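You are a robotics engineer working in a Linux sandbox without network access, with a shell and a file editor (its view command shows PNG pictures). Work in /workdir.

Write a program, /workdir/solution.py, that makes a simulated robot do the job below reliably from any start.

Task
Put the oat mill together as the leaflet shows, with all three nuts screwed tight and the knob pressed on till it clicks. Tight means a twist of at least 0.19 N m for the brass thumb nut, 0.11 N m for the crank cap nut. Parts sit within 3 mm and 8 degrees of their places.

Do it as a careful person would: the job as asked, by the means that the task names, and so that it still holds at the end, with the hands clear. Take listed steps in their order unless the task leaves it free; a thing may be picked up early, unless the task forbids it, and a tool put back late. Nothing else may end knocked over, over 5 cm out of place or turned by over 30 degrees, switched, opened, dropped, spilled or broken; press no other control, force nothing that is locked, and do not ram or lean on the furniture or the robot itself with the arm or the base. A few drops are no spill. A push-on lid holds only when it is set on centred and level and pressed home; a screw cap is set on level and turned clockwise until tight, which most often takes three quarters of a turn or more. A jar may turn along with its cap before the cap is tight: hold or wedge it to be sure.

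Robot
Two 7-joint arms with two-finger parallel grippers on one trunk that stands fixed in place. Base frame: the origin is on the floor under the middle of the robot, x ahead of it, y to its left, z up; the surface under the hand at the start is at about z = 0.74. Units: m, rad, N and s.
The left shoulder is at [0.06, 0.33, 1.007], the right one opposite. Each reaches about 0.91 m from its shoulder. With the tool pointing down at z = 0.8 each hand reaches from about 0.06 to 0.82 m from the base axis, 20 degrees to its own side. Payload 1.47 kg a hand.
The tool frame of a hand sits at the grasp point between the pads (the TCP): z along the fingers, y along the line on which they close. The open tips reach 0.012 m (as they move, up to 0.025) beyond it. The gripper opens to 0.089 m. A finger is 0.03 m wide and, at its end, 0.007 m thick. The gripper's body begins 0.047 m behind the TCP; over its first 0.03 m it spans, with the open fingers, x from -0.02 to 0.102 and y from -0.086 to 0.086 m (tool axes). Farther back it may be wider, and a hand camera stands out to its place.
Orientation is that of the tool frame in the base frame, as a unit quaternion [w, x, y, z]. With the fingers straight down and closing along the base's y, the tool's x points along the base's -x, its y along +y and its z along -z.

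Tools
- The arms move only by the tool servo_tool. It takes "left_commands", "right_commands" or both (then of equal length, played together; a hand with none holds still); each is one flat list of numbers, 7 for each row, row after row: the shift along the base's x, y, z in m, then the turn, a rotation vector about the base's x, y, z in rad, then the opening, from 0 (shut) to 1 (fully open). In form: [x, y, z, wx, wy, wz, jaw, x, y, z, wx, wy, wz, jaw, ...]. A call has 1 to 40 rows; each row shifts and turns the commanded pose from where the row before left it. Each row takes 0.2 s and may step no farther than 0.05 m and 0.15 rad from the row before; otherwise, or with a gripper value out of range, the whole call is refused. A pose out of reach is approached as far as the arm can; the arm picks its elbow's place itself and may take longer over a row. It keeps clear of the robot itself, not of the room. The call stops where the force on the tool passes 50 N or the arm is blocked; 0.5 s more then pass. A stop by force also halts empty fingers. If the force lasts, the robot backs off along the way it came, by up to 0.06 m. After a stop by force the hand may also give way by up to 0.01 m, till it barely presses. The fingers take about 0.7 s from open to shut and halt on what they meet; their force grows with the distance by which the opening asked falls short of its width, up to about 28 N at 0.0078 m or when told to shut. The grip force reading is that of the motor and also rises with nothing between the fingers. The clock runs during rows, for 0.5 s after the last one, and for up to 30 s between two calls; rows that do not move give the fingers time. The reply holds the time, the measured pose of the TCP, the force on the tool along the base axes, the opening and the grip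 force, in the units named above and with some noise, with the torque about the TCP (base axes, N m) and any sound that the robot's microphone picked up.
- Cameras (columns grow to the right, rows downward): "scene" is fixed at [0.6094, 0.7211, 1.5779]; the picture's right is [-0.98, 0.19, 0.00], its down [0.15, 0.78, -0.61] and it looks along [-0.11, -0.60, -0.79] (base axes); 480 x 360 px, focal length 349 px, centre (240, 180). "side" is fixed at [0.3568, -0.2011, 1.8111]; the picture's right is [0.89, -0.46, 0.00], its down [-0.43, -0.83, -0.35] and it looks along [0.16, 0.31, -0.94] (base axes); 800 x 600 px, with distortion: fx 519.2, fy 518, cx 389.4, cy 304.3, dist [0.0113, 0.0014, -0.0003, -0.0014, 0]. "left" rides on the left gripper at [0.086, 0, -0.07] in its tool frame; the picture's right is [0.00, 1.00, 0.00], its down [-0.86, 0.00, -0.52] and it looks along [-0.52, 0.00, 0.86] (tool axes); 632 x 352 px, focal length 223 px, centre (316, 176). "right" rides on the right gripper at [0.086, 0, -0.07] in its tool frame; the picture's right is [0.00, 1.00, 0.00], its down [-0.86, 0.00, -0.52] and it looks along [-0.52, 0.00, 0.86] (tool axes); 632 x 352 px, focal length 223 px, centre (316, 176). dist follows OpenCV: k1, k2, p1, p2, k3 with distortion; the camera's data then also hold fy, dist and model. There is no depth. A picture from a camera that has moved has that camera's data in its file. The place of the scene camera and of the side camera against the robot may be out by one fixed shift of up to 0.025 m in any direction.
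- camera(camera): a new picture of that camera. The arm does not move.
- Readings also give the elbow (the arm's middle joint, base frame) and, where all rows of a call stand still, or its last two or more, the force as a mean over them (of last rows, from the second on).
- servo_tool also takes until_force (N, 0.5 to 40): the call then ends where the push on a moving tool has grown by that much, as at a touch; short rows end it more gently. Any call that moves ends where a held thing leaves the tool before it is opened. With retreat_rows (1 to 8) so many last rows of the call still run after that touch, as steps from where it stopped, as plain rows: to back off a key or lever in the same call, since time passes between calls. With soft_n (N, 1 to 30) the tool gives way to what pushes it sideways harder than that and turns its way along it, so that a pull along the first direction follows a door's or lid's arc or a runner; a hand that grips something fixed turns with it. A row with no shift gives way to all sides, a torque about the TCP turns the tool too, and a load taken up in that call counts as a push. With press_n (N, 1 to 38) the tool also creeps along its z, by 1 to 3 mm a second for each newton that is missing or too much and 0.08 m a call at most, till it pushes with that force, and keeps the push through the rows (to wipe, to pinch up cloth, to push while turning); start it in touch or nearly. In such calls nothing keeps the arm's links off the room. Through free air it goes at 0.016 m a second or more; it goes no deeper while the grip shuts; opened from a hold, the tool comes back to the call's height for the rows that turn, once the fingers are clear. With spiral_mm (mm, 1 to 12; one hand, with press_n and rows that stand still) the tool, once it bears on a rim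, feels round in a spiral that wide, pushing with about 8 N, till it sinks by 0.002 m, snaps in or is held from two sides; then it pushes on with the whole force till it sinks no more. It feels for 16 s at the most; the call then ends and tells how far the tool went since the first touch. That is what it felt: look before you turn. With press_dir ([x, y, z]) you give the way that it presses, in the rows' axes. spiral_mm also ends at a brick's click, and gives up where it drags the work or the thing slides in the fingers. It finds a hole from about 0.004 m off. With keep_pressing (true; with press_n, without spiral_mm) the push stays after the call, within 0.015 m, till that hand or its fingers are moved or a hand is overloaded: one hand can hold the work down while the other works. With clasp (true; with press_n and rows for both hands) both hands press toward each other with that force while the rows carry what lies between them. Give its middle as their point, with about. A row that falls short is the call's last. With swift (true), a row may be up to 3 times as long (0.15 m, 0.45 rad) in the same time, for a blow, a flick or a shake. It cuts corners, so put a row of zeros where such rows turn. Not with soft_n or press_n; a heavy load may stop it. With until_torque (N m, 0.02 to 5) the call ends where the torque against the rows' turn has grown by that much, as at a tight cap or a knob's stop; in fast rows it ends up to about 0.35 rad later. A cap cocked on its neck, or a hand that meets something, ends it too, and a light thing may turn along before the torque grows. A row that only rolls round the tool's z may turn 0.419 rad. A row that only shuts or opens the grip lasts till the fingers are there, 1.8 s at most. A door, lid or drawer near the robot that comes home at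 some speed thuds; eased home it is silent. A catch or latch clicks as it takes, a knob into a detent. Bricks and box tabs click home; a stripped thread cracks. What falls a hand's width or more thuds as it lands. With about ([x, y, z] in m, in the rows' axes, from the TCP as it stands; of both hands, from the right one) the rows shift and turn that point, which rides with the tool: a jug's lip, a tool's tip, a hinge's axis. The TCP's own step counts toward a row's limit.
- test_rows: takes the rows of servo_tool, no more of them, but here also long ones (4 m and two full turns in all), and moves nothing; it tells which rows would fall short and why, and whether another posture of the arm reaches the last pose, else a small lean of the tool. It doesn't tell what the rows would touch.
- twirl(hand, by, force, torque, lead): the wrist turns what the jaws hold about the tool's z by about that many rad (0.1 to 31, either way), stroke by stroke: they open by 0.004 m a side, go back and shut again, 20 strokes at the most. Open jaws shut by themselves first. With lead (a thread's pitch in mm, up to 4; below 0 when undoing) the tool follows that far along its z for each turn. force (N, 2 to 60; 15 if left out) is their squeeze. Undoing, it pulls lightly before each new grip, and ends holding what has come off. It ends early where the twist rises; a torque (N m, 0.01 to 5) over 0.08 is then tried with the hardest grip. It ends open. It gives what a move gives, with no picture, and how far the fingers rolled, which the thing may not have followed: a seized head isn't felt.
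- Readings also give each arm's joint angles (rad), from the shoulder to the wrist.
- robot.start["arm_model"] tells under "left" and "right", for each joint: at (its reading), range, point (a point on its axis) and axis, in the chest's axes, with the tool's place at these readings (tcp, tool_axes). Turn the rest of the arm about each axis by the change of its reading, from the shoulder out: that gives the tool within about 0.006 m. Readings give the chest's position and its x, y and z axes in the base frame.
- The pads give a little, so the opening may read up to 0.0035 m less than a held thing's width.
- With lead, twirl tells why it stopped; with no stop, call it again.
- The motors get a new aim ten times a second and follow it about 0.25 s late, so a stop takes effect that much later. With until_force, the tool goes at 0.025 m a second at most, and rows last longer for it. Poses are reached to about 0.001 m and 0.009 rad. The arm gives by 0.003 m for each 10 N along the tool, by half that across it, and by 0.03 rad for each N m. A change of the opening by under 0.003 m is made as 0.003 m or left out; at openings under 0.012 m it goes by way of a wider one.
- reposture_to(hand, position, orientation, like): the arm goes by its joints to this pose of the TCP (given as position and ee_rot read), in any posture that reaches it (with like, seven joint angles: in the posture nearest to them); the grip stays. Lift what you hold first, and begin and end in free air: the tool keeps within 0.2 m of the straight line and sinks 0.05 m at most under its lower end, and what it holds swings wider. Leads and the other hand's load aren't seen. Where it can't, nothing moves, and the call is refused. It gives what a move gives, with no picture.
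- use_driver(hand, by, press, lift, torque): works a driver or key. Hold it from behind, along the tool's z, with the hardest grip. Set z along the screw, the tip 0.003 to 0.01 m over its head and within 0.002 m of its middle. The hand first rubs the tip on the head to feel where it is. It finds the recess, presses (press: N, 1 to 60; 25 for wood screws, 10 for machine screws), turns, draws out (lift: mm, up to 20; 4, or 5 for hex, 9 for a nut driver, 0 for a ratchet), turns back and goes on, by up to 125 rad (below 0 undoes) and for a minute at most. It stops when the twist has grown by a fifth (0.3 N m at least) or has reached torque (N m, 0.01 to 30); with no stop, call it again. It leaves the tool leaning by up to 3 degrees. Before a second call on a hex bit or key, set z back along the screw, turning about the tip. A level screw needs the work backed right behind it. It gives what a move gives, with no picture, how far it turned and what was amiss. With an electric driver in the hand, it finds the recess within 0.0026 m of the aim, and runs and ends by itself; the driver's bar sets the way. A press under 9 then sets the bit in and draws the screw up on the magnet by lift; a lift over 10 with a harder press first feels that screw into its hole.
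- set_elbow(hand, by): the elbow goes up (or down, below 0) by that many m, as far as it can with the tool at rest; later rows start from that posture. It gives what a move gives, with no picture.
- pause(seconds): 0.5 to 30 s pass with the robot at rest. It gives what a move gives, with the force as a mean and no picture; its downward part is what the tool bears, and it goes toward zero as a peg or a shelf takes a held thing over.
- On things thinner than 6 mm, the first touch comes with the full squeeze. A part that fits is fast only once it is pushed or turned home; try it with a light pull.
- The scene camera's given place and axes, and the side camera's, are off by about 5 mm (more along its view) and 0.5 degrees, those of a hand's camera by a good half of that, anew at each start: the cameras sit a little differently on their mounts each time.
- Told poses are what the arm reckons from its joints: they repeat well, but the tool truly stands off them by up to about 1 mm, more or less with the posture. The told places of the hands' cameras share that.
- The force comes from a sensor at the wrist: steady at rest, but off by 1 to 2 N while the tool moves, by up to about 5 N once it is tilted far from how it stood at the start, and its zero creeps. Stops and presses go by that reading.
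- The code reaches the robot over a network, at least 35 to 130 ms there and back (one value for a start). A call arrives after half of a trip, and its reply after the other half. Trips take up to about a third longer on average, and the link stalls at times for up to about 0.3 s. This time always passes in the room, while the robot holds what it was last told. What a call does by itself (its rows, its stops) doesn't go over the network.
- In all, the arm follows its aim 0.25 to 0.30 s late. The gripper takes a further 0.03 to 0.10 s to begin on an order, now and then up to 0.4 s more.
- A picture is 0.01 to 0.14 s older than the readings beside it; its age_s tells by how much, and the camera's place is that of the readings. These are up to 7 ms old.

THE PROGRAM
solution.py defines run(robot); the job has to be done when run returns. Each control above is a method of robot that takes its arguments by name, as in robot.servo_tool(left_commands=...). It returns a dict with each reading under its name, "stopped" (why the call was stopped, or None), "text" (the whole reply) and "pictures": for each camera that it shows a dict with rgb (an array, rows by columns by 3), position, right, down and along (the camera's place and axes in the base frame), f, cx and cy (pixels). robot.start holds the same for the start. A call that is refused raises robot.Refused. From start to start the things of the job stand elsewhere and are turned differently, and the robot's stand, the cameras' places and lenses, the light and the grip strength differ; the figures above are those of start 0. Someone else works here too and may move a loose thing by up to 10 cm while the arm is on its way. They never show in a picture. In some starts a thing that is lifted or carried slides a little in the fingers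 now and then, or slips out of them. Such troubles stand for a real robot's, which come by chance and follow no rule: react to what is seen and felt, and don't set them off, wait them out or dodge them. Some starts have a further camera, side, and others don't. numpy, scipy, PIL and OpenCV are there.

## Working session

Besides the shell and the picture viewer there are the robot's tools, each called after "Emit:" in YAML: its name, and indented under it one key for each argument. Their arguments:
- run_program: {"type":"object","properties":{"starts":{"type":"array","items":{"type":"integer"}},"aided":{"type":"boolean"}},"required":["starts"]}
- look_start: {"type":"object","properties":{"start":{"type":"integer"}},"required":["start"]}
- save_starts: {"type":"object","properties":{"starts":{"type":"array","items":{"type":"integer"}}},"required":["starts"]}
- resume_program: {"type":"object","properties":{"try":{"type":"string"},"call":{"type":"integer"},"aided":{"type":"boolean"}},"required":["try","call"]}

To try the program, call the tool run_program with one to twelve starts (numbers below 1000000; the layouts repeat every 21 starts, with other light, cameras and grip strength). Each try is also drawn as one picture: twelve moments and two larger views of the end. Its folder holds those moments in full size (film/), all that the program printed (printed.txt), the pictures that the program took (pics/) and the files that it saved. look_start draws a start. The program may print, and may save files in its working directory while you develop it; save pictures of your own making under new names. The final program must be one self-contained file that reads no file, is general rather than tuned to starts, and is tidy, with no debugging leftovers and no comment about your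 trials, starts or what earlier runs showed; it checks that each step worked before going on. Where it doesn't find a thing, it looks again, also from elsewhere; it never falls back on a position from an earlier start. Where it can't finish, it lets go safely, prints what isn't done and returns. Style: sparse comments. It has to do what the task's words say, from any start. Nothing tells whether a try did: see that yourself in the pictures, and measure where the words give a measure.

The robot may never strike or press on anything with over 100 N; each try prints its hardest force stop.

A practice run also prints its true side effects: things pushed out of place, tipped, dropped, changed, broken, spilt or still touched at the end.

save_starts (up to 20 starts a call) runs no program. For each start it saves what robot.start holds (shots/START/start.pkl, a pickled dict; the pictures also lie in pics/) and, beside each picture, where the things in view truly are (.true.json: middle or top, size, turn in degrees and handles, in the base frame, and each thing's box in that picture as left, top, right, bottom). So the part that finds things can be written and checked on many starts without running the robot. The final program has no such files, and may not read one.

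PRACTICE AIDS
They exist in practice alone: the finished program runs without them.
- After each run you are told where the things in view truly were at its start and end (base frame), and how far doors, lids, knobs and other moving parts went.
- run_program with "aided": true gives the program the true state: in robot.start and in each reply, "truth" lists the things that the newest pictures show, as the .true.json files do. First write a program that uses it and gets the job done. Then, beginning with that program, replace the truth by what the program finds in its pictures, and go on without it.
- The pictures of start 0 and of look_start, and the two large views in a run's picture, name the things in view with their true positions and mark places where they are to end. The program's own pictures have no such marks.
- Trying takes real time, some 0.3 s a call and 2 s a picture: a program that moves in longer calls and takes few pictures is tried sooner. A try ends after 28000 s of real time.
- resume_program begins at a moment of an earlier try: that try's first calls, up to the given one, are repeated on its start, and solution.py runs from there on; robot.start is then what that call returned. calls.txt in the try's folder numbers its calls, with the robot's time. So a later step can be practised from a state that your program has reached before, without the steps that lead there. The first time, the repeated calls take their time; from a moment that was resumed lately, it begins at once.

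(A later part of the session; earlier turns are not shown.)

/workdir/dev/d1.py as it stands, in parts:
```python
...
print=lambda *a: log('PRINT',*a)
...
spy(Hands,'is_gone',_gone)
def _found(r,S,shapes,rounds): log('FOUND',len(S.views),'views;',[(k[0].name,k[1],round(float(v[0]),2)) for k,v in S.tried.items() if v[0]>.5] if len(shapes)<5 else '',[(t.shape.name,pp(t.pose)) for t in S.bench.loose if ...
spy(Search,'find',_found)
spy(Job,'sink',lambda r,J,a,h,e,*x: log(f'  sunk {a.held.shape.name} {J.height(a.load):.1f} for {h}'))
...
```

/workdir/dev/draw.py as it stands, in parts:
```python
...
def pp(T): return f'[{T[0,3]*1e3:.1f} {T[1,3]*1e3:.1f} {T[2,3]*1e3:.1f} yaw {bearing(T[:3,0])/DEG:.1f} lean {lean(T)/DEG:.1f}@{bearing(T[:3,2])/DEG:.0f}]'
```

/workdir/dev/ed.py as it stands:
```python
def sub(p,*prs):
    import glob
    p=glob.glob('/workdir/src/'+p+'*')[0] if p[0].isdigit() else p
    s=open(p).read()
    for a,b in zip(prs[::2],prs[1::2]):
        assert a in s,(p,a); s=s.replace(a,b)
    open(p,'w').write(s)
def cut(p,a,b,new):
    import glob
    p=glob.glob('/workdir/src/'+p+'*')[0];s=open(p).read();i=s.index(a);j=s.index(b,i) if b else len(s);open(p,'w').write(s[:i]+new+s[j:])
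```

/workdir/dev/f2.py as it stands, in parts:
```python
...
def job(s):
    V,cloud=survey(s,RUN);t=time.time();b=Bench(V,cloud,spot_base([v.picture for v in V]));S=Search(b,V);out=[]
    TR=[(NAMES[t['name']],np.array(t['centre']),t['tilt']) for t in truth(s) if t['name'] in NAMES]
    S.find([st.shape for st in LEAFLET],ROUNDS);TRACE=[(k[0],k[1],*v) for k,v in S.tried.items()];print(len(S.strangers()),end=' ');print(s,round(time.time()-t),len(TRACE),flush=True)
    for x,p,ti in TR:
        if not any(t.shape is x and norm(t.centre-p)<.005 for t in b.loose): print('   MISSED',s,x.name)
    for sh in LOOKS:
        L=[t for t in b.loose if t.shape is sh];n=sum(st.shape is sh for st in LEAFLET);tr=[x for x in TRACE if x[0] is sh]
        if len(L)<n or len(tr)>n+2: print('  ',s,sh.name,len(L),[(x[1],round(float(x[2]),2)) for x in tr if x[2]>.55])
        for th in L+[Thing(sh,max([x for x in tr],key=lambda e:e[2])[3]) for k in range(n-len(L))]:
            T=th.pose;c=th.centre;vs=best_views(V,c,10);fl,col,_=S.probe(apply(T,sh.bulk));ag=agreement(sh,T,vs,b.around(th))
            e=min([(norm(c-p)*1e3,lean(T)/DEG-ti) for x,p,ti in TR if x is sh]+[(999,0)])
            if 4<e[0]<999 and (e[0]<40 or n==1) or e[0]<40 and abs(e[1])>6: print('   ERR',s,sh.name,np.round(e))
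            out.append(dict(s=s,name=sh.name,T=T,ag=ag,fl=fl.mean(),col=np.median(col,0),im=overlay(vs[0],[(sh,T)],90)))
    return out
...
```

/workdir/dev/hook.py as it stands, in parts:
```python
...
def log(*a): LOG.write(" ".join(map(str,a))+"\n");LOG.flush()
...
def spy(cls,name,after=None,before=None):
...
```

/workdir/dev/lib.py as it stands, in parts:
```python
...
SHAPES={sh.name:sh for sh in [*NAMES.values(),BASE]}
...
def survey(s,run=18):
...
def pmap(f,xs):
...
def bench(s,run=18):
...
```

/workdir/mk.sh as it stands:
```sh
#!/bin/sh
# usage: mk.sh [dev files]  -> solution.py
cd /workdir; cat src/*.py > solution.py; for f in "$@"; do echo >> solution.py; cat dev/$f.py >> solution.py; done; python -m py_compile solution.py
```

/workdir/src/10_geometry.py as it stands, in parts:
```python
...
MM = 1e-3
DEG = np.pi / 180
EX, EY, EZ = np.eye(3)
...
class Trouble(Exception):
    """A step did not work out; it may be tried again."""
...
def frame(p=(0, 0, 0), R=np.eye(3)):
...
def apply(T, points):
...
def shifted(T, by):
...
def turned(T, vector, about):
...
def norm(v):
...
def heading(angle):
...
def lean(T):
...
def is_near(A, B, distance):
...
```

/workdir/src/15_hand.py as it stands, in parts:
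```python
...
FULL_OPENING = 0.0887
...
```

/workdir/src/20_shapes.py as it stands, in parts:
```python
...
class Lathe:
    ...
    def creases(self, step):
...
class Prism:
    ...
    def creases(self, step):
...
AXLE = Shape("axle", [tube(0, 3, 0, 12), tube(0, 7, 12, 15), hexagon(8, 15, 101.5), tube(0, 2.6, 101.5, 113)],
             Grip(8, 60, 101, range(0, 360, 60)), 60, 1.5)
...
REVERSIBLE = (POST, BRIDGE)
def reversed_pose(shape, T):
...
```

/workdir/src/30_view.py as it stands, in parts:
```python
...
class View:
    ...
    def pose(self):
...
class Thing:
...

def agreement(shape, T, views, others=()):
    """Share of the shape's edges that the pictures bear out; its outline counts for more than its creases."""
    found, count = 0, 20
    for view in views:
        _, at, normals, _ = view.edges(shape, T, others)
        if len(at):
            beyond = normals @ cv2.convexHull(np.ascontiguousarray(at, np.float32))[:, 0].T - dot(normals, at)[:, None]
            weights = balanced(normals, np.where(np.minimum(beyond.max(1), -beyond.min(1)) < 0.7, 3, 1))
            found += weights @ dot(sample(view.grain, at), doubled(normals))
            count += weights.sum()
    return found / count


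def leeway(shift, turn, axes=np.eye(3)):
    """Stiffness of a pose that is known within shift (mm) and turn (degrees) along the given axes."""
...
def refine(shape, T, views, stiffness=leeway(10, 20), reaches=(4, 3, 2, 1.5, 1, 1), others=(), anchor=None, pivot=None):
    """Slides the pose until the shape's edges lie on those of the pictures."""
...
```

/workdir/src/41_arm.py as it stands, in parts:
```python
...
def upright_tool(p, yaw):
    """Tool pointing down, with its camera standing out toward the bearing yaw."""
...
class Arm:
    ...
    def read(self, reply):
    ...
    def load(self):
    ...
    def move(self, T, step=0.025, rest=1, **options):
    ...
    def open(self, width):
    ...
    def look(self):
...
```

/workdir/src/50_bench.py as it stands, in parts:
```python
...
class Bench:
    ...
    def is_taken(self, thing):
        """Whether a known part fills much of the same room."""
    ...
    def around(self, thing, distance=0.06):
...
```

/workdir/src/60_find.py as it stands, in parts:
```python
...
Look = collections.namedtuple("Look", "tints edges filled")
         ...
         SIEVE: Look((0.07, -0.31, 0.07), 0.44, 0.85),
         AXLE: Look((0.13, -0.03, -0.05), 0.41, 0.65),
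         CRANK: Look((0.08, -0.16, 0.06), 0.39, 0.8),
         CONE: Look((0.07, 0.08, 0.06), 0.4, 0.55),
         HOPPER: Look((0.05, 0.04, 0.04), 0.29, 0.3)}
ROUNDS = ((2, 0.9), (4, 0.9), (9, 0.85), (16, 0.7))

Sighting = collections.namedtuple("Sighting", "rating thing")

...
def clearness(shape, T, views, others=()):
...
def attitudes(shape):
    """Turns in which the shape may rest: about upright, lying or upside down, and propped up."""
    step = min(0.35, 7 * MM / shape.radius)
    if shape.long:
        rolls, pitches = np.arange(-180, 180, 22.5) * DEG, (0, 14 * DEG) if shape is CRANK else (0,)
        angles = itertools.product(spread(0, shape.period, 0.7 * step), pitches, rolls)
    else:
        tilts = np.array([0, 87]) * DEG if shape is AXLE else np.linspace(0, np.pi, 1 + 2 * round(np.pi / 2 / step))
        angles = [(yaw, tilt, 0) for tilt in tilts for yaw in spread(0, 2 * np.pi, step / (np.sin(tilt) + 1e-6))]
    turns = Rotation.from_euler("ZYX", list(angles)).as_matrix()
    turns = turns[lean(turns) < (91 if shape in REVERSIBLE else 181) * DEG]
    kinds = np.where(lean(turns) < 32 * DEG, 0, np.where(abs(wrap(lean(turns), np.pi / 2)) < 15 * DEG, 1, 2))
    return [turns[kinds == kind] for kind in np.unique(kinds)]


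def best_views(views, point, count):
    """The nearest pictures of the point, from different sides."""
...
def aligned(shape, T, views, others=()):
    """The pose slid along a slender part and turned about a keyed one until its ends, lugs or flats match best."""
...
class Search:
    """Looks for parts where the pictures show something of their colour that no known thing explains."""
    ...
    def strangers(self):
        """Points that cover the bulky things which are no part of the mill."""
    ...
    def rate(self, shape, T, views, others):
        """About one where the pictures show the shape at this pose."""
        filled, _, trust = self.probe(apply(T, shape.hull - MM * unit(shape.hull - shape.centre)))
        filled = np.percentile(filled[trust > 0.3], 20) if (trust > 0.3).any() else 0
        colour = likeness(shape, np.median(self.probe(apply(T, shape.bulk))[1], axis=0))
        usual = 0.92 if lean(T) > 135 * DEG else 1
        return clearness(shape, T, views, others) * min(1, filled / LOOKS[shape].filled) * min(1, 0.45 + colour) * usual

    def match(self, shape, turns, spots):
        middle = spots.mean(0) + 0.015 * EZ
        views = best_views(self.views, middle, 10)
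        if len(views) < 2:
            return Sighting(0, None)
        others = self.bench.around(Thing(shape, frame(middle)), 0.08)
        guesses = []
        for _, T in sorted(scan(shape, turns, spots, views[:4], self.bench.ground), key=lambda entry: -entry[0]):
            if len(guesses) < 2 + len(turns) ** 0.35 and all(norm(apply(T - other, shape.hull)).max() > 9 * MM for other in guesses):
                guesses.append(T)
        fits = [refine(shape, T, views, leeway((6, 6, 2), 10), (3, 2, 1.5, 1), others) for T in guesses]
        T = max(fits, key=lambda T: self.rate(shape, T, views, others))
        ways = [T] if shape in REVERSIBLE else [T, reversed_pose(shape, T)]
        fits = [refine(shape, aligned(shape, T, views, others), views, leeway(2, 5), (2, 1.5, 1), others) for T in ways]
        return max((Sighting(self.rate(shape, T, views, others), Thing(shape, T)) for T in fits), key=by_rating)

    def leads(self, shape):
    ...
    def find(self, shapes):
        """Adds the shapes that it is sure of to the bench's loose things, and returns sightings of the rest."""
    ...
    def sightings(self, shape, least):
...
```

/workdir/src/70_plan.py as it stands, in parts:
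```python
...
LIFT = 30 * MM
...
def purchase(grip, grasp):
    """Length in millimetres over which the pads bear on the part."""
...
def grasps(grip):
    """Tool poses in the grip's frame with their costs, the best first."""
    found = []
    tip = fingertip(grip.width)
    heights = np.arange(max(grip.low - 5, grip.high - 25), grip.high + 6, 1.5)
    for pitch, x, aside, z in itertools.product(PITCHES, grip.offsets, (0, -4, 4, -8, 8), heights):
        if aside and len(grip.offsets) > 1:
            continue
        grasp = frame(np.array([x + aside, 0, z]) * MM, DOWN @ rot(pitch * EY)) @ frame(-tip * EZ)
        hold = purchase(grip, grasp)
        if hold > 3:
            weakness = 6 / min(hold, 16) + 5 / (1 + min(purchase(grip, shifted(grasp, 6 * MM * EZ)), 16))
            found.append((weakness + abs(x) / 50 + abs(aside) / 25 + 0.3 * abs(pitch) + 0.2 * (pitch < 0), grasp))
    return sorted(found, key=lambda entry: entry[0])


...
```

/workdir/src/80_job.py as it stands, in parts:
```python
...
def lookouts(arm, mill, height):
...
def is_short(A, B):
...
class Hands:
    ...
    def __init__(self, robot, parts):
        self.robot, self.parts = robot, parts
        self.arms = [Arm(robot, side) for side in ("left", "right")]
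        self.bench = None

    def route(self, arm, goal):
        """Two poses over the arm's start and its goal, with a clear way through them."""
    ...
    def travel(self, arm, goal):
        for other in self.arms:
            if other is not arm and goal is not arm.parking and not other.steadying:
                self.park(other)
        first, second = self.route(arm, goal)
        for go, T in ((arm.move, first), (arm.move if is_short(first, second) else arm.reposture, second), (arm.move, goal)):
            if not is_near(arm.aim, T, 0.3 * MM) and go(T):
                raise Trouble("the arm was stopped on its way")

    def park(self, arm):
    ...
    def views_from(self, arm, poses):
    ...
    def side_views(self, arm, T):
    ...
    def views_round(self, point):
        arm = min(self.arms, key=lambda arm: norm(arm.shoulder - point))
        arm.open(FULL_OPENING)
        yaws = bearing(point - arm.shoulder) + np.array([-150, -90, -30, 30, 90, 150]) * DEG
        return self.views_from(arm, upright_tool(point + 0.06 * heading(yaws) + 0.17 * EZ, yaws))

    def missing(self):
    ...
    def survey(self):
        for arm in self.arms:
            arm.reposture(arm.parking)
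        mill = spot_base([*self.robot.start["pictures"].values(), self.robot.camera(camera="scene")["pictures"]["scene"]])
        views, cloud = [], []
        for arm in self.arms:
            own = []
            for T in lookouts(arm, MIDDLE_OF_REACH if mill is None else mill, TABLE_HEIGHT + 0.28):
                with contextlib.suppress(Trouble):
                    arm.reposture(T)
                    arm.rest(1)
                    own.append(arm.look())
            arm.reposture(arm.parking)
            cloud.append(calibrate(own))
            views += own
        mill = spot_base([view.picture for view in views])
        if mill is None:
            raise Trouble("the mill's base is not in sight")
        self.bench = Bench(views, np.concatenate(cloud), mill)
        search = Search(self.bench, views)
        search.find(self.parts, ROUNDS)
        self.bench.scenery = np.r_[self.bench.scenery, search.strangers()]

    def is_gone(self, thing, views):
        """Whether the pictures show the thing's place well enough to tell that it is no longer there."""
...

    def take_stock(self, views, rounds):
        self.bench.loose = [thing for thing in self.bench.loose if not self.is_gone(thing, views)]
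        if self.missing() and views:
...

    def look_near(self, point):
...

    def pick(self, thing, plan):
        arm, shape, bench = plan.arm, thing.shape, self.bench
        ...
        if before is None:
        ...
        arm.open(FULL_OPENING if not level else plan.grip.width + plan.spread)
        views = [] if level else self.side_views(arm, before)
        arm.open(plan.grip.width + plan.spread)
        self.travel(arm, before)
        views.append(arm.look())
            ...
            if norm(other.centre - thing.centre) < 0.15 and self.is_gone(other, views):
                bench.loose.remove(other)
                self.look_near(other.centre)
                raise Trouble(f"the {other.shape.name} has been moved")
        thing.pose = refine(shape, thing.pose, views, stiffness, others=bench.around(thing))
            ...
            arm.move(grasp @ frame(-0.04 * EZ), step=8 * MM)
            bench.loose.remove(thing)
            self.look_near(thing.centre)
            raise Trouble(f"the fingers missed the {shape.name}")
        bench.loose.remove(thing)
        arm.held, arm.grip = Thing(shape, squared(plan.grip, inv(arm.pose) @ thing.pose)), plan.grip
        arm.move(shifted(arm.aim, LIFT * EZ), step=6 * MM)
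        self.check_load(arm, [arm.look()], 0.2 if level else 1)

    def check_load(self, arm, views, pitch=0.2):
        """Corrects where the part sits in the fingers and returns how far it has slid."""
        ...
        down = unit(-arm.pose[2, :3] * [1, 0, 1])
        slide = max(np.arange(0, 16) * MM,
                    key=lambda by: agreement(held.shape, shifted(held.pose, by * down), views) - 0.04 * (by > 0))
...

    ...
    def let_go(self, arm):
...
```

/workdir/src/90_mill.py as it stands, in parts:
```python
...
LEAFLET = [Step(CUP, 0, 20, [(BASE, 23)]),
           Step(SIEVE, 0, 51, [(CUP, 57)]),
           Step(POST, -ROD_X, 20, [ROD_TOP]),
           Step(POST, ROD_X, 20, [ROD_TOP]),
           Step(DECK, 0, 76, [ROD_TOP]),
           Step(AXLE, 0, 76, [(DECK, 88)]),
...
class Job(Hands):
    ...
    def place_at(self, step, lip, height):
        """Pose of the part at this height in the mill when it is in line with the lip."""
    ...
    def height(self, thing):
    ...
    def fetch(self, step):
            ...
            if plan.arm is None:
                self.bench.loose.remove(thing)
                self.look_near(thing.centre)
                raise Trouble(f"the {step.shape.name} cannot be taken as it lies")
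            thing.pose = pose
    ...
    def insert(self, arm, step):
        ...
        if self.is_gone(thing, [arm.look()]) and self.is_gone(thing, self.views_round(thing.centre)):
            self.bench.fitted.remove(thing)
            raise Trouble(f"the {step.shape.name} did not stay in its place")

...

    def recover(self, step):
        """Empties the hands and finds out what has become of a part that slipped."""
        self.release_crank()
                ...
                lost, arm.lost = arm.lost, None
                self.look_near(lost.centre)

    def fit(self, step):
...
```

View /workdir/v/a.png

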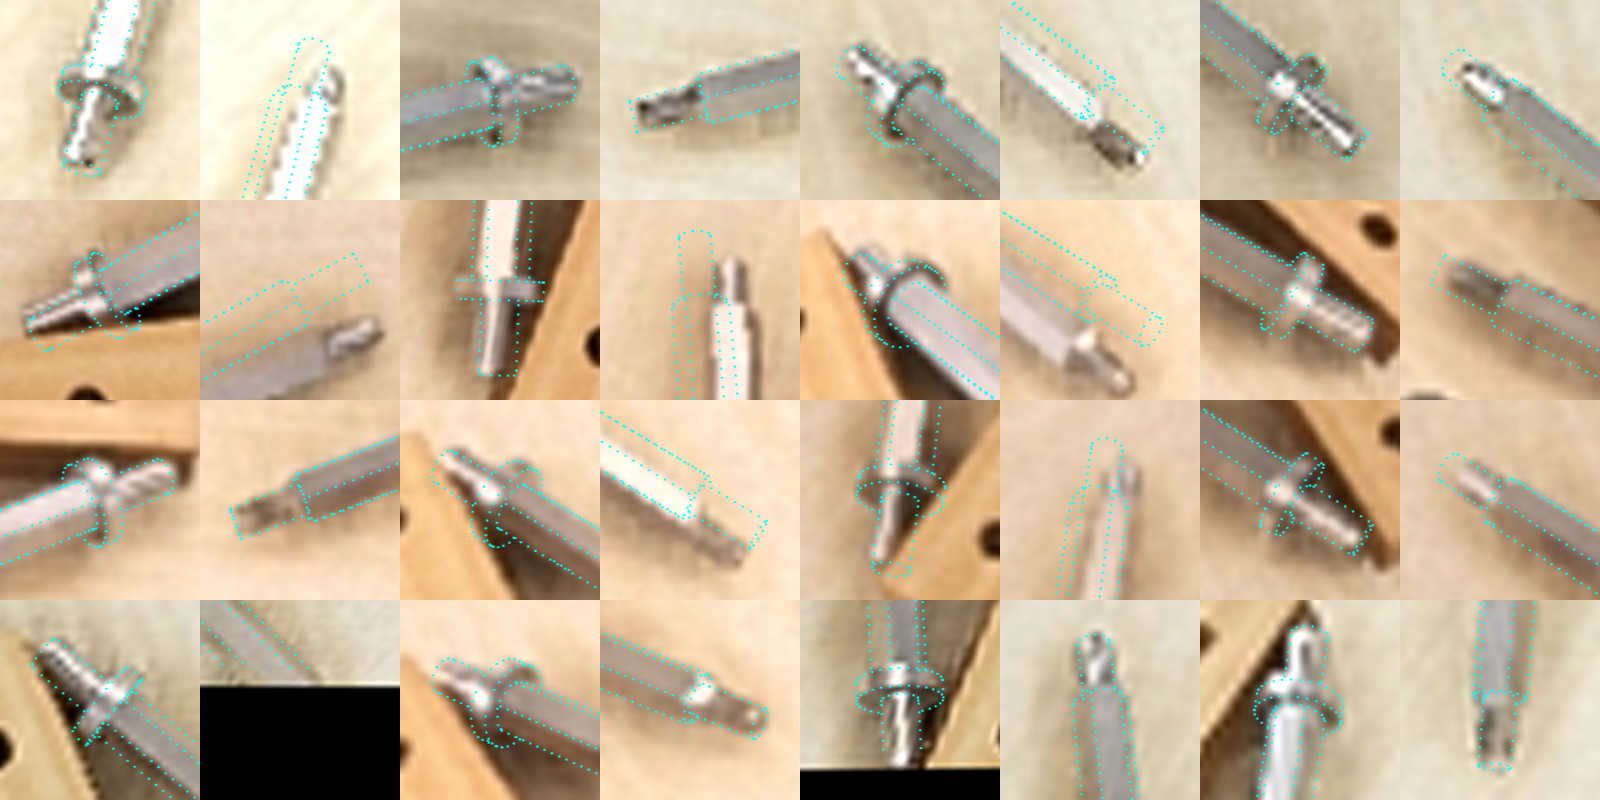

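```bash
cd /workdir/dev; python - <<'EOF'
from ed import *
sub('60','np.array([0, 87])','np.array([0, 92])','''        return max((Sighting(self.rate(shape, T, views, others), Thing(shape, T)) for T in fits), key=by_rating)
''','''        rating, T = max(((self.rate(shape, T, views, others), T) for T in fits), key=by_rating)
        for nudge in NUDGES:
            if 0.25 < rating < 0.95:
                other = shifted(turned(T, nudge[2] / shape.radius * EZ, apply(T, shape.centre)), nudge * [1, 1, 0])
                other = refine(shape, other, views, leeway((3, 3, 1), 5), (2, 1.5, 1), others)
                rating, T = max((rating, T), (self.rate(shape, other, views, others), other), key=by_rating)
        return Sighting(rating * (not self.bench.is_taken(Thing(shape, T))), Thing(shape, T))
''','''Sighting = collections''','''NUDGES = np.array(list(itertools.product((-2, 2), (-2, 2), (-3, 3)))) * MM

Sighting = collections''','''(16, 0.7))

NUDGES''','''(16, 0.7))
NUDGES''','''    step = min(0.35, 7 * MM / shape.radius)
''','''    step = min(0.35, (4 if shape is AXLE else 7) * MM / shape.radius)
''')
EOF
python q.py; python f3.py
```

```text
0.84 [557.0 188.4 758.0 yaw 67.1 lean 92.0@-65] [0.32 0.35 0.34 0.3  0.38 0.34] [0.6 0.7 0.8 0.8 0.9 1.  1.  1.  1. ] [ 0.0792 -0.0833  0.0514]
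0.71 [463.7 16.6 756.1 yaw 19.8 lean 91.0@-71] [0.37 0.25 0.41 0.39 0.35 0.36] [0.7 0.9 1.  1.  1.  1.  1.  1.  1. ] [ 0.0726 -0.0109  0.0789]
0.78 [462.4 18.0 757.1 yaw 152.2 lean 92.3@-63] [0.36 0.38 0.24 0.23 0.33 0.18] [0.7 0.8 0.9 0.9 1.  1.  1.  1.  1. ] [ 0.0961 -0.0626  0.0531]
0.81 [462.7 17.5 756.0 yaw 28.3 lean 91.5@-63] [0.24 0.39 0.29 0.33 0.21 0.29 0.24 0.21 0.35 0.27] [0.7 0.8 0.8 0.9 0.9 1.  1.  1.  1. ] [ 0.1158 -0.1502  0.0425]
346 94 25s [] | 0.71[481 -36 755]
467 128 35s [] | 0.81[488 -32 754]
467 160 23s [('0.84', '[580 137 756]')] |
467 166 22s [] | 0.58[ 681 -229  799] 0.52[580 137 755] 0.43[ 578 -105  751]
84 0 15s [('0.90', '[767 224 754]')] |
421 110 24s [('0.78', '[488 -32 754]')] |
```

```bash
cd /workdir/dev; python - <<'EOF'
from ed import *
sub('60','Look((0.13, -0.03, -0.05), 0.41','Look((0.1, -0.05, 0.01), 0.35')
sub('70','grip.high - 25), grip.high + 6','grip.high - 34), grip.high + 6','6 / min(hold, 16) + 5 / (1 + min(purchase(grip, shifted(grasp, 6 * MM * EZ)), 16))','6 / min(hold, 30) + 5 / (1 + min(purchase(grip, shifted(grasp, 6 * MM * EZ)), 24))')
sub('80','''        self.bench = None
''','''        self.bench = None
        self.sightings = []
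''','''        first, second = self.route(arm, goal)
        for go, T in ((arm.move, first), (arm.move if is_short(first, second) else arm.reposture, second), (arm.move, goal)):
            if not is_near(arm.aim, T, 0.3 * MM) and go(T):
                raise Trouble("the arm was stopped on its way")
''','''
        def go(way, T):
            if not is_near(arm.aim, T, 0.3 * MM) and way(T):
                raise Trouble("the arm was stopped on its way")

        for _ in range(3):
            first, second = self.route(arm, goal)
            if is_near(arm.aim, first, MM):
                break
            go(arm.move, first)
        go(arm.move if is_short(first, second) else arm.reposture, second)
        go(arm.move, goal)
''','upright_tool(point + 0.06 * heading(yaws) + 0.17 * EZ, yaws)','upright_tool(point + 0.04 * heading(yaws) + 0.12 * EZ, yaws)',
'''        search.find(self.parts, ROUNDS)
        self.bench.scenery = np.r_[self.bench.scenery, search.strangers()]
''','''        self.sightings = search.find(self.parts)
        self.follow_up()
        self.bench.scenery = np.r_[self.bench.scenery, search.strangers()]
''')
cut('80','    def take_stock(','    def pick(','''    def take_stock(self, views, focus=None):
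        gone = [thing for thing in self.bench.loose if self.is_gone(thing, views)]
        self.bench.loose = [thing for thing in self.bench.loose if thing not in gone]
        self.sightings += [Sighting(0.5, thing) for thing in gone]
        if self.missing() and views:
            self.sightings += Search(self.bench, views, focus).find(self.missing())

    def follow_up(self, point=None):
        """Looks closely at the point, and then wherever a missing part may have been sighted."""
        visited, tries = [], collections.Counter()
        while True:
            if point is not None:
                visited.append(np.r_[point[:2], self.bench.table])
                self.take_stock(self.views_round(visited[-1]), visited[-1])
            self.sightings = [Sighting(rating, thing) for rating, thing in self.sightings
                              if thing.shape in self.missing() and tries[thing.shape] < 3 + self.parts.count(thing.shape)
                              and all(norm((thing.centre - spot)[:2]) > 0.04 for spot in visited)]
            if not self.sightings:
                return
            thing = max(self.sightings, key=by_rating).thing
            tries[thing.shape] += 1
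            point = thing.centre

    def look_again(self, thing):
        self.bench.loose.remove(thing)
        self.follow_up(thing.centre)

    def look_everywhere(self):
        views = []
        for arm in self.arms:
            arm.open(FULL_OPENING)
            middle = self.bench.base.centre + np.random.uniform(-0.04, 0.04, 3)
            views += self.views_from(arm, lookouts(arm, middle, self.bench.table + 0.26))
        self.take_stock(views)
        self.follow_up()

''')
sub('80','''                bench.loose.remove(other)
                self.look_near(other.centre)
''','''                self.look_again(other)
''','''            bench.loose.remove(thing)
            self.look_near(thing.centre)
            raise Trouble(f"the fingers''','''            self.look_again(thing)
            raise Trouble(f"the fingers''','''        arm.move(shifted(arm.aim, LIFT * EZ), step=6 * MM)
        self.check_load(arm, [arm.look()], 0.2 if level else 1)
''','''        width = arm.width
        arm.move(shifted(grasp, LIFT * EZ), step=6 * MM)
        if self.check_load(arm, [arm.look()], 0.2 if level else 1) > 3.5 * MM or arm.width < width - 2 * MM:
            arm.move(grasp, step=2 * MM, until_force=3)
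            self.let_go(arm)
            arm.lost = thing
            raise Trouble(f"the {shape.name} slid in the fingers")
''','np.arange(0, 16) * MM','np.arange(0, min(arm.grip.high - arm.grip.low + 4, 30)) * MM','self.look_near(thing.centre)','self.follow_up(thing.centre)',
'''        views = [] if level else self.side_views(arm, before)
''','''        views = [] if level else self.side_views(arm, before)
''')
sub('90','''                self.bench.loose.remove(thing)
                self.look_near(thing.centre)
''','''                self.look_again(thing)
''','''                self.look_near(lost.centre)
''','''                if not self.find_on_mill(step, lost):
                    self.follow_up(lost.centre)
''','''            self.bench.fitted.remove(thing)
            raise''','''            arm.lost = self.bench.fitted.pop()
            raise''','''    def recover(self, step):
''','''    def find_on_mill(self, step, lost):
        """Whether a part that was lost on its way in has dropped to its seat or hangs above it."""
        shape, resting = step.shape, self.resting(step)
        seat = Thing(shape, self.place_at(step, step.lips[-1], resting))
        if norm((lost.pose - seat.pose)[:2, 3]) > 0.012:
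            return False
        views, others = self.views_round(seat.centre), self.bench.around(seat, 0.15)
        rises = np.arange(0, step.lips[0][1] + 2 - resting)[:, None] * MM * EZ
        T = max(frame(seat.pose[:3, 3] + rises, lost.pose), key=lambda T: agreement(shape, T, views, others))
        thing = Thing(shape, refine(shape, aligned(shape, T, views, others), views, leeway(2, 5), others=others))
        if clearness(shape, thing.pose, views, others) < 0.65:
            return False
        seated = self.height(thing) < resting + 2.2 and lean(thing.pose) < 5 * DEG
        (self.bench.fitted if seated else self.bench.loose).append(thing)
        return True

    def recover(self, step):
''')
sub('d1.py','''def _found(r,S,shapes,rounds): log('FOUND',len(S.views),'views;',[(k[0].name,k[1],round(float(v[0]),2)) for k,v in S.tried.items() if v[0]>.5] if len(shapes)<5 else '',[(t.shape.name,pp(t.pose)) for t in S.bench.loose if t.shape in shapes])
''','''def _found(r,S,shapes): log(f'SEARCH v{S.views[0].n}:{S.views[-1].n+1}',S.focus,[s.name for s in shapes] if len(shapes)<6 else '',*[f'{t.shape.name[:4]} {x:.2f}{np.int32(t.centre*1e3)}' for x,t in r[:3]])
def _acc(S,t):
    if S.focus is not None: log('FOUND',t.shape.name,'%.2f'%S.sightings(t.shape,.5)[0].rating,pp(t.pose))
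spy(Search,'accept',before=_acc)
spy(Job,'find_on_mill',lambda r,*a: r and log('ON MILL'))
''')
sub('f2.py','S.find([st.shape for st in LEAFLET],ROUNDS);TRACE=[(k[0],k[1],*v) for k,v in S.tried.items()]','S.is_sure=lambda e:True;S.find([st.shape for st in LEAFLET]);TRACE=[(k[0],k[1],v[0],v[1].pose) for k,v in S.tried.items() if v[1]]')
EOF
time python f2.py 18 'range(12)'
```

```text
722 1 37 2
764 2 52 6
746 0 101 11
772 3 46 2
   ERR 0 flour sieve [  1. 178.]
   0 crank 1 [(1, 0.55)]
544 4 52 0
   ERR 3 flour sieve [  2. 176.]
562 5 81 4
   ERR 5 flour cup [  2. 177.]
   ERR 5 flour sieve [  2. 177.]
756 7 57 13
820 6 154 23
   6 spacer post 4 []
   6 crank 1 []
782 9 47 3
   7 spacer post 4 []
760 8 107 15
718 10 45 1
   8 spacer post 4 []
   8 crank 1 []
810 11 58 18
   MISSED 11 spacer post
   11 spacer post 3 [(1, 0.61)]

burr deck ag [0.45 0.47 0.5 ] fl [1.02 1.04 1.04] col [ 0.18 -0.   -0.17] [0.04 0.03 0.02]
bridge ag [0.53 0.56 0.6 ] fl [0.93 0.99 1.04] col [ 0.2  -0.03 -0.19] [0.04 0.05 0.01]
thumb nut ag [0.47 0.59 0.65] fl [0.48 0.99 1.04] col [ 0.27 -0.35 -0.77] [0.04 0.14 0.1 ]
knob ag [0.56 0.6  0.63] fl [1.05 1.05 1.05] col [ 0.36 -0.64 -0.18] [0.01 0.09 0.02]
ring burr ag [0.54 0.56 0.61] fl [1.05 1.05 1.05] col [ 0.12 -0.82  0.03] [0.04 0.13 0.02]
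cap nut ag [0.73 0.76 0.77] fl [1.05 1.05 1.05] col [ 0.14 -0.89  0.03] [0.01 0.05 0.01]
spacer post ag [0.54 0.64 0.69] fl [0.72 1.05 1.05] col [ 0.15 -1.03 -0.02] [0.05 0.1  0.03]
flour cup ag [0.42 0.44 0.49] fl [0.76 0.8  0.86] col [ 0.12 -0.13 -0.04] [0.01 0.05 0.01]
flour sieve ag [0.4  0.44 0.5 ] fl [1.03 1.04 1.04] col [ 0.07 -0.33  0.06] [0.02 0.05 0.02]
axle ag [0.36 0.37 0.4 ] fl [0.99 1.   1.02] col [ 0.13 -0.03 -0.05] [0.02 0.02 0.01]
crank ag [0.31 0.34 0.39] fl [0.87 0.99 1.01] col [ 0.08 -0.15  0.07] [0.02 0.05 0.02]
cone burr ag [0.33 0.4  0.43] fl [0.66 0.69 0.78] col [0.07 0.08 0.06] [0.02 0.04 0.02]
hopper ag [0.25 0.29 0.34] fl [0.39 0.43 0.55] col [0.05 0.03 0.04] [0.03 0.06 0.01]
real	7m23.793s
user	13m55.025s
sys	0m2.568s
```

```bash
cd /workdir/dev; python - <<'EOF'
from ed import *
sub('30','''def agreement(shape, T, views, others=()):
    """Share of the shape's edges that the pictures bear out; its outline counts for more than its creases."""
''','''def support(shape, T, views, others=()):
    """How many of the shape's edges the pictures bear out, and of how many; its outline counts for more than its creases."""
''','''    return found / count
''','''    return np.array([found, count])


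def agreement(shape, T, views, others=()):
    return np.divide(*support(shape, T, views, others))
''')
sub('60','''        rating, T = max(((self.rate(shape, T, views, others), T) for T in fits), key=by_rating)
''','''        T = max(fits, key=lambda T: support(shape, T, views, others) @ [1, -0.12])
        rating = self.rate(shape, T, views, others)
''','''        usual = 0.92 if lean(T) > 135 * DEG else 1
''','',' * usual','')
EOF
cat > q.py <<'EOF'
from lib import *
R=pickle.load(open('found18.pkl','rb'))
def job(s):
    V,_=survey(s);o=[]
    for x in R:
        sh=SHAPES[x['name']]
        if x['s']==s and sh not in REVERSIBLE:
            T=x['T'];T=reversed_pose(sh,T) if lean(T)>2.5 else T;vs=best_views(V,apply(T,sh.centre),10)
            e=[support(sh,refine(sh,aligned(sh,X,vs),vs,leeway(2,5),(2,1.5,1)),vs)@[1,-.12] for X in(T,reversed_pose(sh,T))];o.append((sh.name,e[1]/e[0]))
    return o
O=sum(pmap(job,range(12)),[])
for n in dict(O): print(n,np.sort([round(x,2) for m,x in O if m==n])[[0,6,-2,-1]])
EOF
python q.py
```

```text
burr deck [0.31 0.43 0.62 0.64]
thumb nut [0.41 0.58 0.94 0.96]
knob [0.5  0.65 0.66 0.68]
ring burr [0.58 0.66 0.76 0.77]
cap nut [0.98 1.   1.01 1.02]
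flour cup [0.7  0.76 0.79 0.84]
flour sieve [0.79 0.95 1.19 1.22]
axle [0.24 0.29 0.31 0.36]
crank [0.01 0.4  0.52 0.55]
cone burr [-0.18 -0.05  0.13  0.21]
hopper [0.31 0.46 0.57 0.73]
```

```bash
cd /workdir/dev; python - <<'EOF'
from ed import *
sub('60','''        T = max(fits, key=lambda T: support(shape, T, views, others) @ [1, -0.12])
''','''        doubt = 0.3 if self.focus is None else 0.05
        T = max(fits, key=lambda T: support(shape, T, views, others) @ [1, -0.12] * (1 - doubt * (lean(T) > 135 * DEG)))
''','Look((0.08, -0.16, 0.06), 0.39','Look((0.08, -0.16, 0.06), 0.36')
EOF
cat > sm <<'EOF'
#!/usr/bin/env python3
# sm RUN [starts]: one short summary per try
import sys,glob,re
r=int(sys.argv[1])
for d in sorted(glob.glob(f'/workdir/runs/{r:03d}_start*'),key=lambda d:int(d.split('start')[1])):
    s=int(d.split('start')[1])
    if sys.argv[2:] and str(s) not in sys.argv[2:]: continue
    o=[];n=0;step='';L=open(d+'/log.txt').read().split('\n')
    for i,l in enumerate(L):
        m=re.match(r'  #(\d+)',l)
        if m: n=int(m[1])
        if l.startswith('STEP'): step=l.split()[1]
        if l.startswith('PRINT'): o.append(f'[{step}#{n} '+l[6:].replace('Trying again: ','').split('. Not done')[0].replace('the ','')+']')
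        if 'PROBING' in l: o.append(f'probe{step}#{n}')
        if 'SLID' in l: o.append(f'slid{step}:{l.split()[-1]}')
        if 'VIA' in l: o.append(f'via{step}#{n}')
        if l.startswith('FOUND'): o.append('found-'+re.sub(r' \[.*lean (\d+).*',r'/\1°',l[6:]).replace(' ','_'))
        if l.startswith('ON MILL'): o.append('onmill')
        if l.startswith('Traceback'): o.append('CRASH '+' | '.join(x.strip() for x in L[-8:-2] if not x.strip().startswith(('~','^'))))
        if l.startswith('END'): o.append('cpu%.0f'%float(l.split()[2]))
    print(f'{s}({s%21}):',' '.join(o)[:900])
EOF
chmod +x sm; cd ..; ./mk.sh draw hook d1
```

```text
(no output)
```

Emit:
run_program:
  starts: [22,31,30]

```text
start 22: the program ran to its end; ended at 1404 s after 915 calls; force stops 0; side effects: none; picture: runs/024_start22/film.png
truly, at the start (base frame, m): flour cup middle [0.733, 0.047, 0.767], turned 136.0 degrees; flour sieve middle [0.761, 0.294, 0.754], turned 21.0 degrees; spacer post middle [0.835, 0.24, 0.768], turned -75.0 degrees; spacer post middle [0.477, 0.234, 0.777], turned -101.0 degrees; spacer post middle [0.682, 0.25, 0.777], turned -90.0 degrees; spacer post middle [0.554, 0.243, 0.777], turned -110.0 degrees; burr deck middle [0.469, 0.085, 0.759], turned 89.0 degrees; mill axle middle [0.682, -0.175, 0.806], turned -90.0 degrees; cone burr middle [0.723, -0.076, 0.763], turned -88.0 degrees; ring burr middle [0.645, 0.146, 0.76], turned -177.0 degrees; mill hopper middle [0.476, 0.342, 0.77], turned 7.0 degrees; mill bridge middle [0.399, -0.017, 0.746], turned 88.0 degrees; mill crank middle [0.522, -0.247, 0.761], turned -101.0 degrees; brass thumb nut middle [0.558, -0.162, 0.757], turned -105.0 degrees; brass thumb nut middle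 [0.861, -0.269, 0.748], turned 17.0 degrees; crank cap nut middle [0.592, -0.315, 0.758], turned -90.0 degrees
truly, at the end (base frame, m): flour cup middle [0.633, -0.01, 0.787], turned 101.0 degrees; flour sieve middle [0.631, -0.011, 0.809], turned 10.0 degrees; spacer post middle [0.835, 0.24, 0.768], turned -75.0 degrees; spacer post middle [0.632, 0.056, 0.797], turned 95.0 degrees; spacer post middle [0.682, 0.25, 0.777], turned -90.0 degrees; spacer post middle [0.632, -0.076, 0.797], turned -161.0 degrees; burr deck middle [0.632, -0.01, 0.835], turned -90.0 degrees; mill axle middle [0.589, -0.045, 0.802], turned -57.0 degrees; cone burr middle [0.635, -0.01, 0.851], turned 77.0 degrees; ring burr middle [0.641, 0.145, 0.76], turned -178.0 degrees; mill hopper middle [0.476, 0.342, 0.77], turned 7.0 degrees; mill bridge middle [0.399, -0.017, 0.746], turned 88.0 degrees; mill crank middle [0.522, -0.247, 0.761], turned -101.0 degrees; brass thumb nut middle [0.558, -0.162, 0.757], turned -105.0 degrees; brass thumb nut middle [0.861, -0.269, 0.748], turned 17.0 degrees; crank cap nut middle [0.592, -0.315, 0.758], turned -90.0 degrees

start 31: the program ran to its end; ended at 1478 s after 987 calls; force stops 0; side effects: none; picture: runs/024_start31/film.png
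truly, at the start (base frame, m): flour cup middle [0.464, 0.083, 0.767], turned -134.0 degrees; flour sieve middle [0.558, 0.222, 0.758], turned 115.0 degrees; spacer post middle [0.742, -0.169, 0.777], turned -151.0 degrees; spacer post middle [0.73, 0.149, 0.777], turned -27.0 degrees; spacer post middle [0.682, 0.2, 0.777], turned -90.0 degrees; spacer post middle [0.637, 0.116, 0.777], turned -44.0 degrees; burr deck middle [0.428, -0.311, 0.759], turned 81.0 degrees; mill axle middle [0.682, -0.225, 0.806], turned -90.0 degrees; cone burr middle [0.53, -0.35, 0.763], turned -76.0 degrees; ring burr middle [0.48, 0.274, 0.76], turned 173.0 degrees; mill hopper middle [0.704, 0.274, 0.77], turned -114.0 degrees; mill bridge middle [0.43, -0.048, 0.755], turned 114.0 degrees; mill crank middle [0.727, -0.443, 0.756], turned 75.0 degrees; brass thumb nut middle [0.546, -0.49, 0.748], turned 26.0 degrees; brass thumb nut middle [0.547, -0.199, 0.757], turned 102.0 degrees; crank cap nut middle [0.592, -0.365, 0.758], turned -90.0 degrees
truly, at the end (base frame, m): flour cup middle [0.67, -0.063, 0.787], turned -2.0 degrees; flour sieve middle [0.67, -0.063, 0.809], turned 61.0 degrees; spacer post middle [0.742, -0.169, 0.777], turned -151.0 degrees; spacer post middle [0.65, -0.126, 0.797], turned 47.0 degrees; spacer post middle [0.682, 0.2, 0.777], turned -90.0 degrees; spacer post middle [0.689, 0.0, 0.797], turned -22.0 degrees; burr deck middle [0.669, -0.064, 0.835], turned -107.0 degrees; mill axle middle [0.55, -0.131, 0.76], turned -9.0 degrees; cone burr middle [0.559, -0.091, 0.764], turned -11.0 degrees; ring burr middle [0.48, 0.274, 0.76], turned 173.0 degrees; mill hopper middle [0.704, 0.274, 0.77], turned -114.0 degrees; mill bridge middle [0.428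, -0.048, 0.755], turned 112.0 degrees; mill crank middle [0.727, -0.443, 0.756], turned 75.0 degrees; brass thumb nut middle [0.546, -0.49, 0.748], turned 26.0 degrees; brass thumb nut middle [0.547, -0.199, 0.757], turned 102.0 degrees; crank cap nut middle [0.592, -0.365, 0.758], turned -90.0 degrees

start 30: the program ran to its end; ended at 1757 s after 1004 calls; force stops 0; side effects: none; picture: runs/024_start30/film.png
truly, at the start (base frame, m): flour cup middle [0.397, 0.178, 0.767], turned -6.0 degrees; flour sieve middle [0.703, 0.361, 0.755], turned -134.0 degrees; spacer post middle [0.71, 0.236, 0.768], turned -13.0 degrees; spacer post middle [0.677, 0.071, 0.777], turned -77.0 degrees; spacer post middle [0.632, 0.25, 0.777], turned -90.0 degrees; spacer post middle [0.431, 0.302, 0.777], turned 47.0 degrees; burr deck middle [0.475, -0.01, 0.759], turned -90.0 degrees; mill axle middle [0.632, -0.175, 0.806], turned -90.0 degrees; cone burr middle [0.631, -0.367, 0.763], turned 145.0 degrees; ring burr middle [0.548, 0.36, 0.757], turned -120.0 degrees; mill hopper middle [0.511, 0.178, 0.77], turned -2.0 degrees; mill bridge middle [0.378, -0.032, 0.755], turned 115.0 degrees; mill crank middle [0.405, -0.178, 0.761], turned 89.0 degrees; brass thumb nut middle [0.35, -0.217, 0.748], turned -83.0 degrees; brass thumb nut middle [0.68, -0.183, 0.757], turned -116.0 degrees; crank cap nut middle [0.542, -0.315, 0.758], turned -90.0 degrees
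truly, at the end (base frame, m): flour cup middle [0.583, -0.009, 0.787], turned -90.0 degrees; flour sieve middle [0.583, -0.01, 0.809], turned -120.0 degrees; spacer post middle [0.583, 0.056, 0.865], turned 26.0 degrees; spacer post middle [0.583, -0.076, 0.797], turned 14.0 degrees; spacer post middle [0.583, -0.076, 0.865], turned -11.0 degrees; spacer post middle [0.582, 0.056, 0.797], turned 176.0 degrees; burr deck middle [0.583, -0.01, 0.835], turned 90.0 degrees; mill axle middle [0.583, -0.01, 0.882], turned -48.0 degrees; cone burr middle [0.583, -0.01, 0.854], turned 11.0 degrees; ring burr middle [0.583, -0.01, 0.848], turned 89.0 degrees; mill hopper middle [0.584, -0.009, 0.866], turned -27.0 degrees; mill bridge middle [0.583, -0.01, 0.899], turned -90.0 degrees; mill crank middle [0.572, -0.046, 0.924], turned -108.0 degrees; brass thumb nut middle [0.583, -0.076, 0.913], turned -7.0 degrees; brass thumb nut middle [0.583, 0.056, 0.913], turned 17.0 degrees; crank cap nut middle [0.583, -0.01, 0.944], turned 105.0 degrees
```

```bash
cd /workdir; dev/sm 24
```

```text
22(1): found-knob_1.09/83° slid2:2 slid3:1 probe4#236 slid4:2 probe4#265 probe4#279 probe6#404 probe6#430 slid6:1 probe6#480 probe6#542 probe6#553 probe6#564 probe6#569 probe6#577 [6#681 cone burr does not go in.] slid6:1 slid7:4 [7#737 ring burr slid in fingers.] found-ring_burr_1.19/0° slid7:4 [7#772 ring burr slid in fingers.] found-ring_burr_1.19/0° slid7:4 [7#808 ring burr slid in fingers.] found-ring_burr_1.18/0° slid7:4 [7#843 ring burr slid in fingers.] found-ring_burr_1.19/0° slid7:4 [7#878 ring burr slid in fingers.] found-ring_burr_1.19/0° slid7:4 [7#913 Stopped: ring burr slid in fingers] cpu154
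30(9): found-knob_1.20/85° [0#115 flour cup slipped out of fingers.] found-flour_cup_1.31/0° slid1:1 probe3#236 probe4#271 probe6#346 probe6#372 probe6#395 probe6#427 probe6#438 probe6#443 probe6#451 probe7#495 probe9#559 probe10#593 slid11:3 probe11#640 probe13#709 [13#819 thumb nut does not go in.] probe14#890 [15#974 fingers missed crank's pin.] [15#980 fingers missed crank's pin.] [15#985 fingers missed crank's pin.] [15#991 fingers missed crank's pin.] [15#996 fingers missed crank's pin.] [15#1001 Stopped: fingers missed crank's pin] cpu182
31(10): found-knob_1.21/85° probe3#203 probe3#208 slid6:2 probe6#298 probe6#324 probe6#431 probe6#441 slid6:1 probe6#449 slid6:2 probe6#480 slid6:1 probe6#488 slid6:1 probe6#496 probe6#519 slid6:1 probe6#551 probe6#556 probe6#645 [6#712 cone burr did not stay in its place.] found-cone_burr_1.02/86° found-knob_0.92/85° via6#794 found-cone_burr_1.09/86° [6#833 fingers missed cone burr.] via6#833 found-cone_burr_0.97/87° [6#871 fingers missed cone burr.] via6#871 found-cone_burr_1.01/86° [6#909 fingers missed cone burr.] via6#909 found-cone_burr_1.05/87° [6#947 fingers missed cone burr.] via6#947 found-cone_burr_1.03/87° [6#985 Stopped: fingers missed cone burr] cpu236
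```

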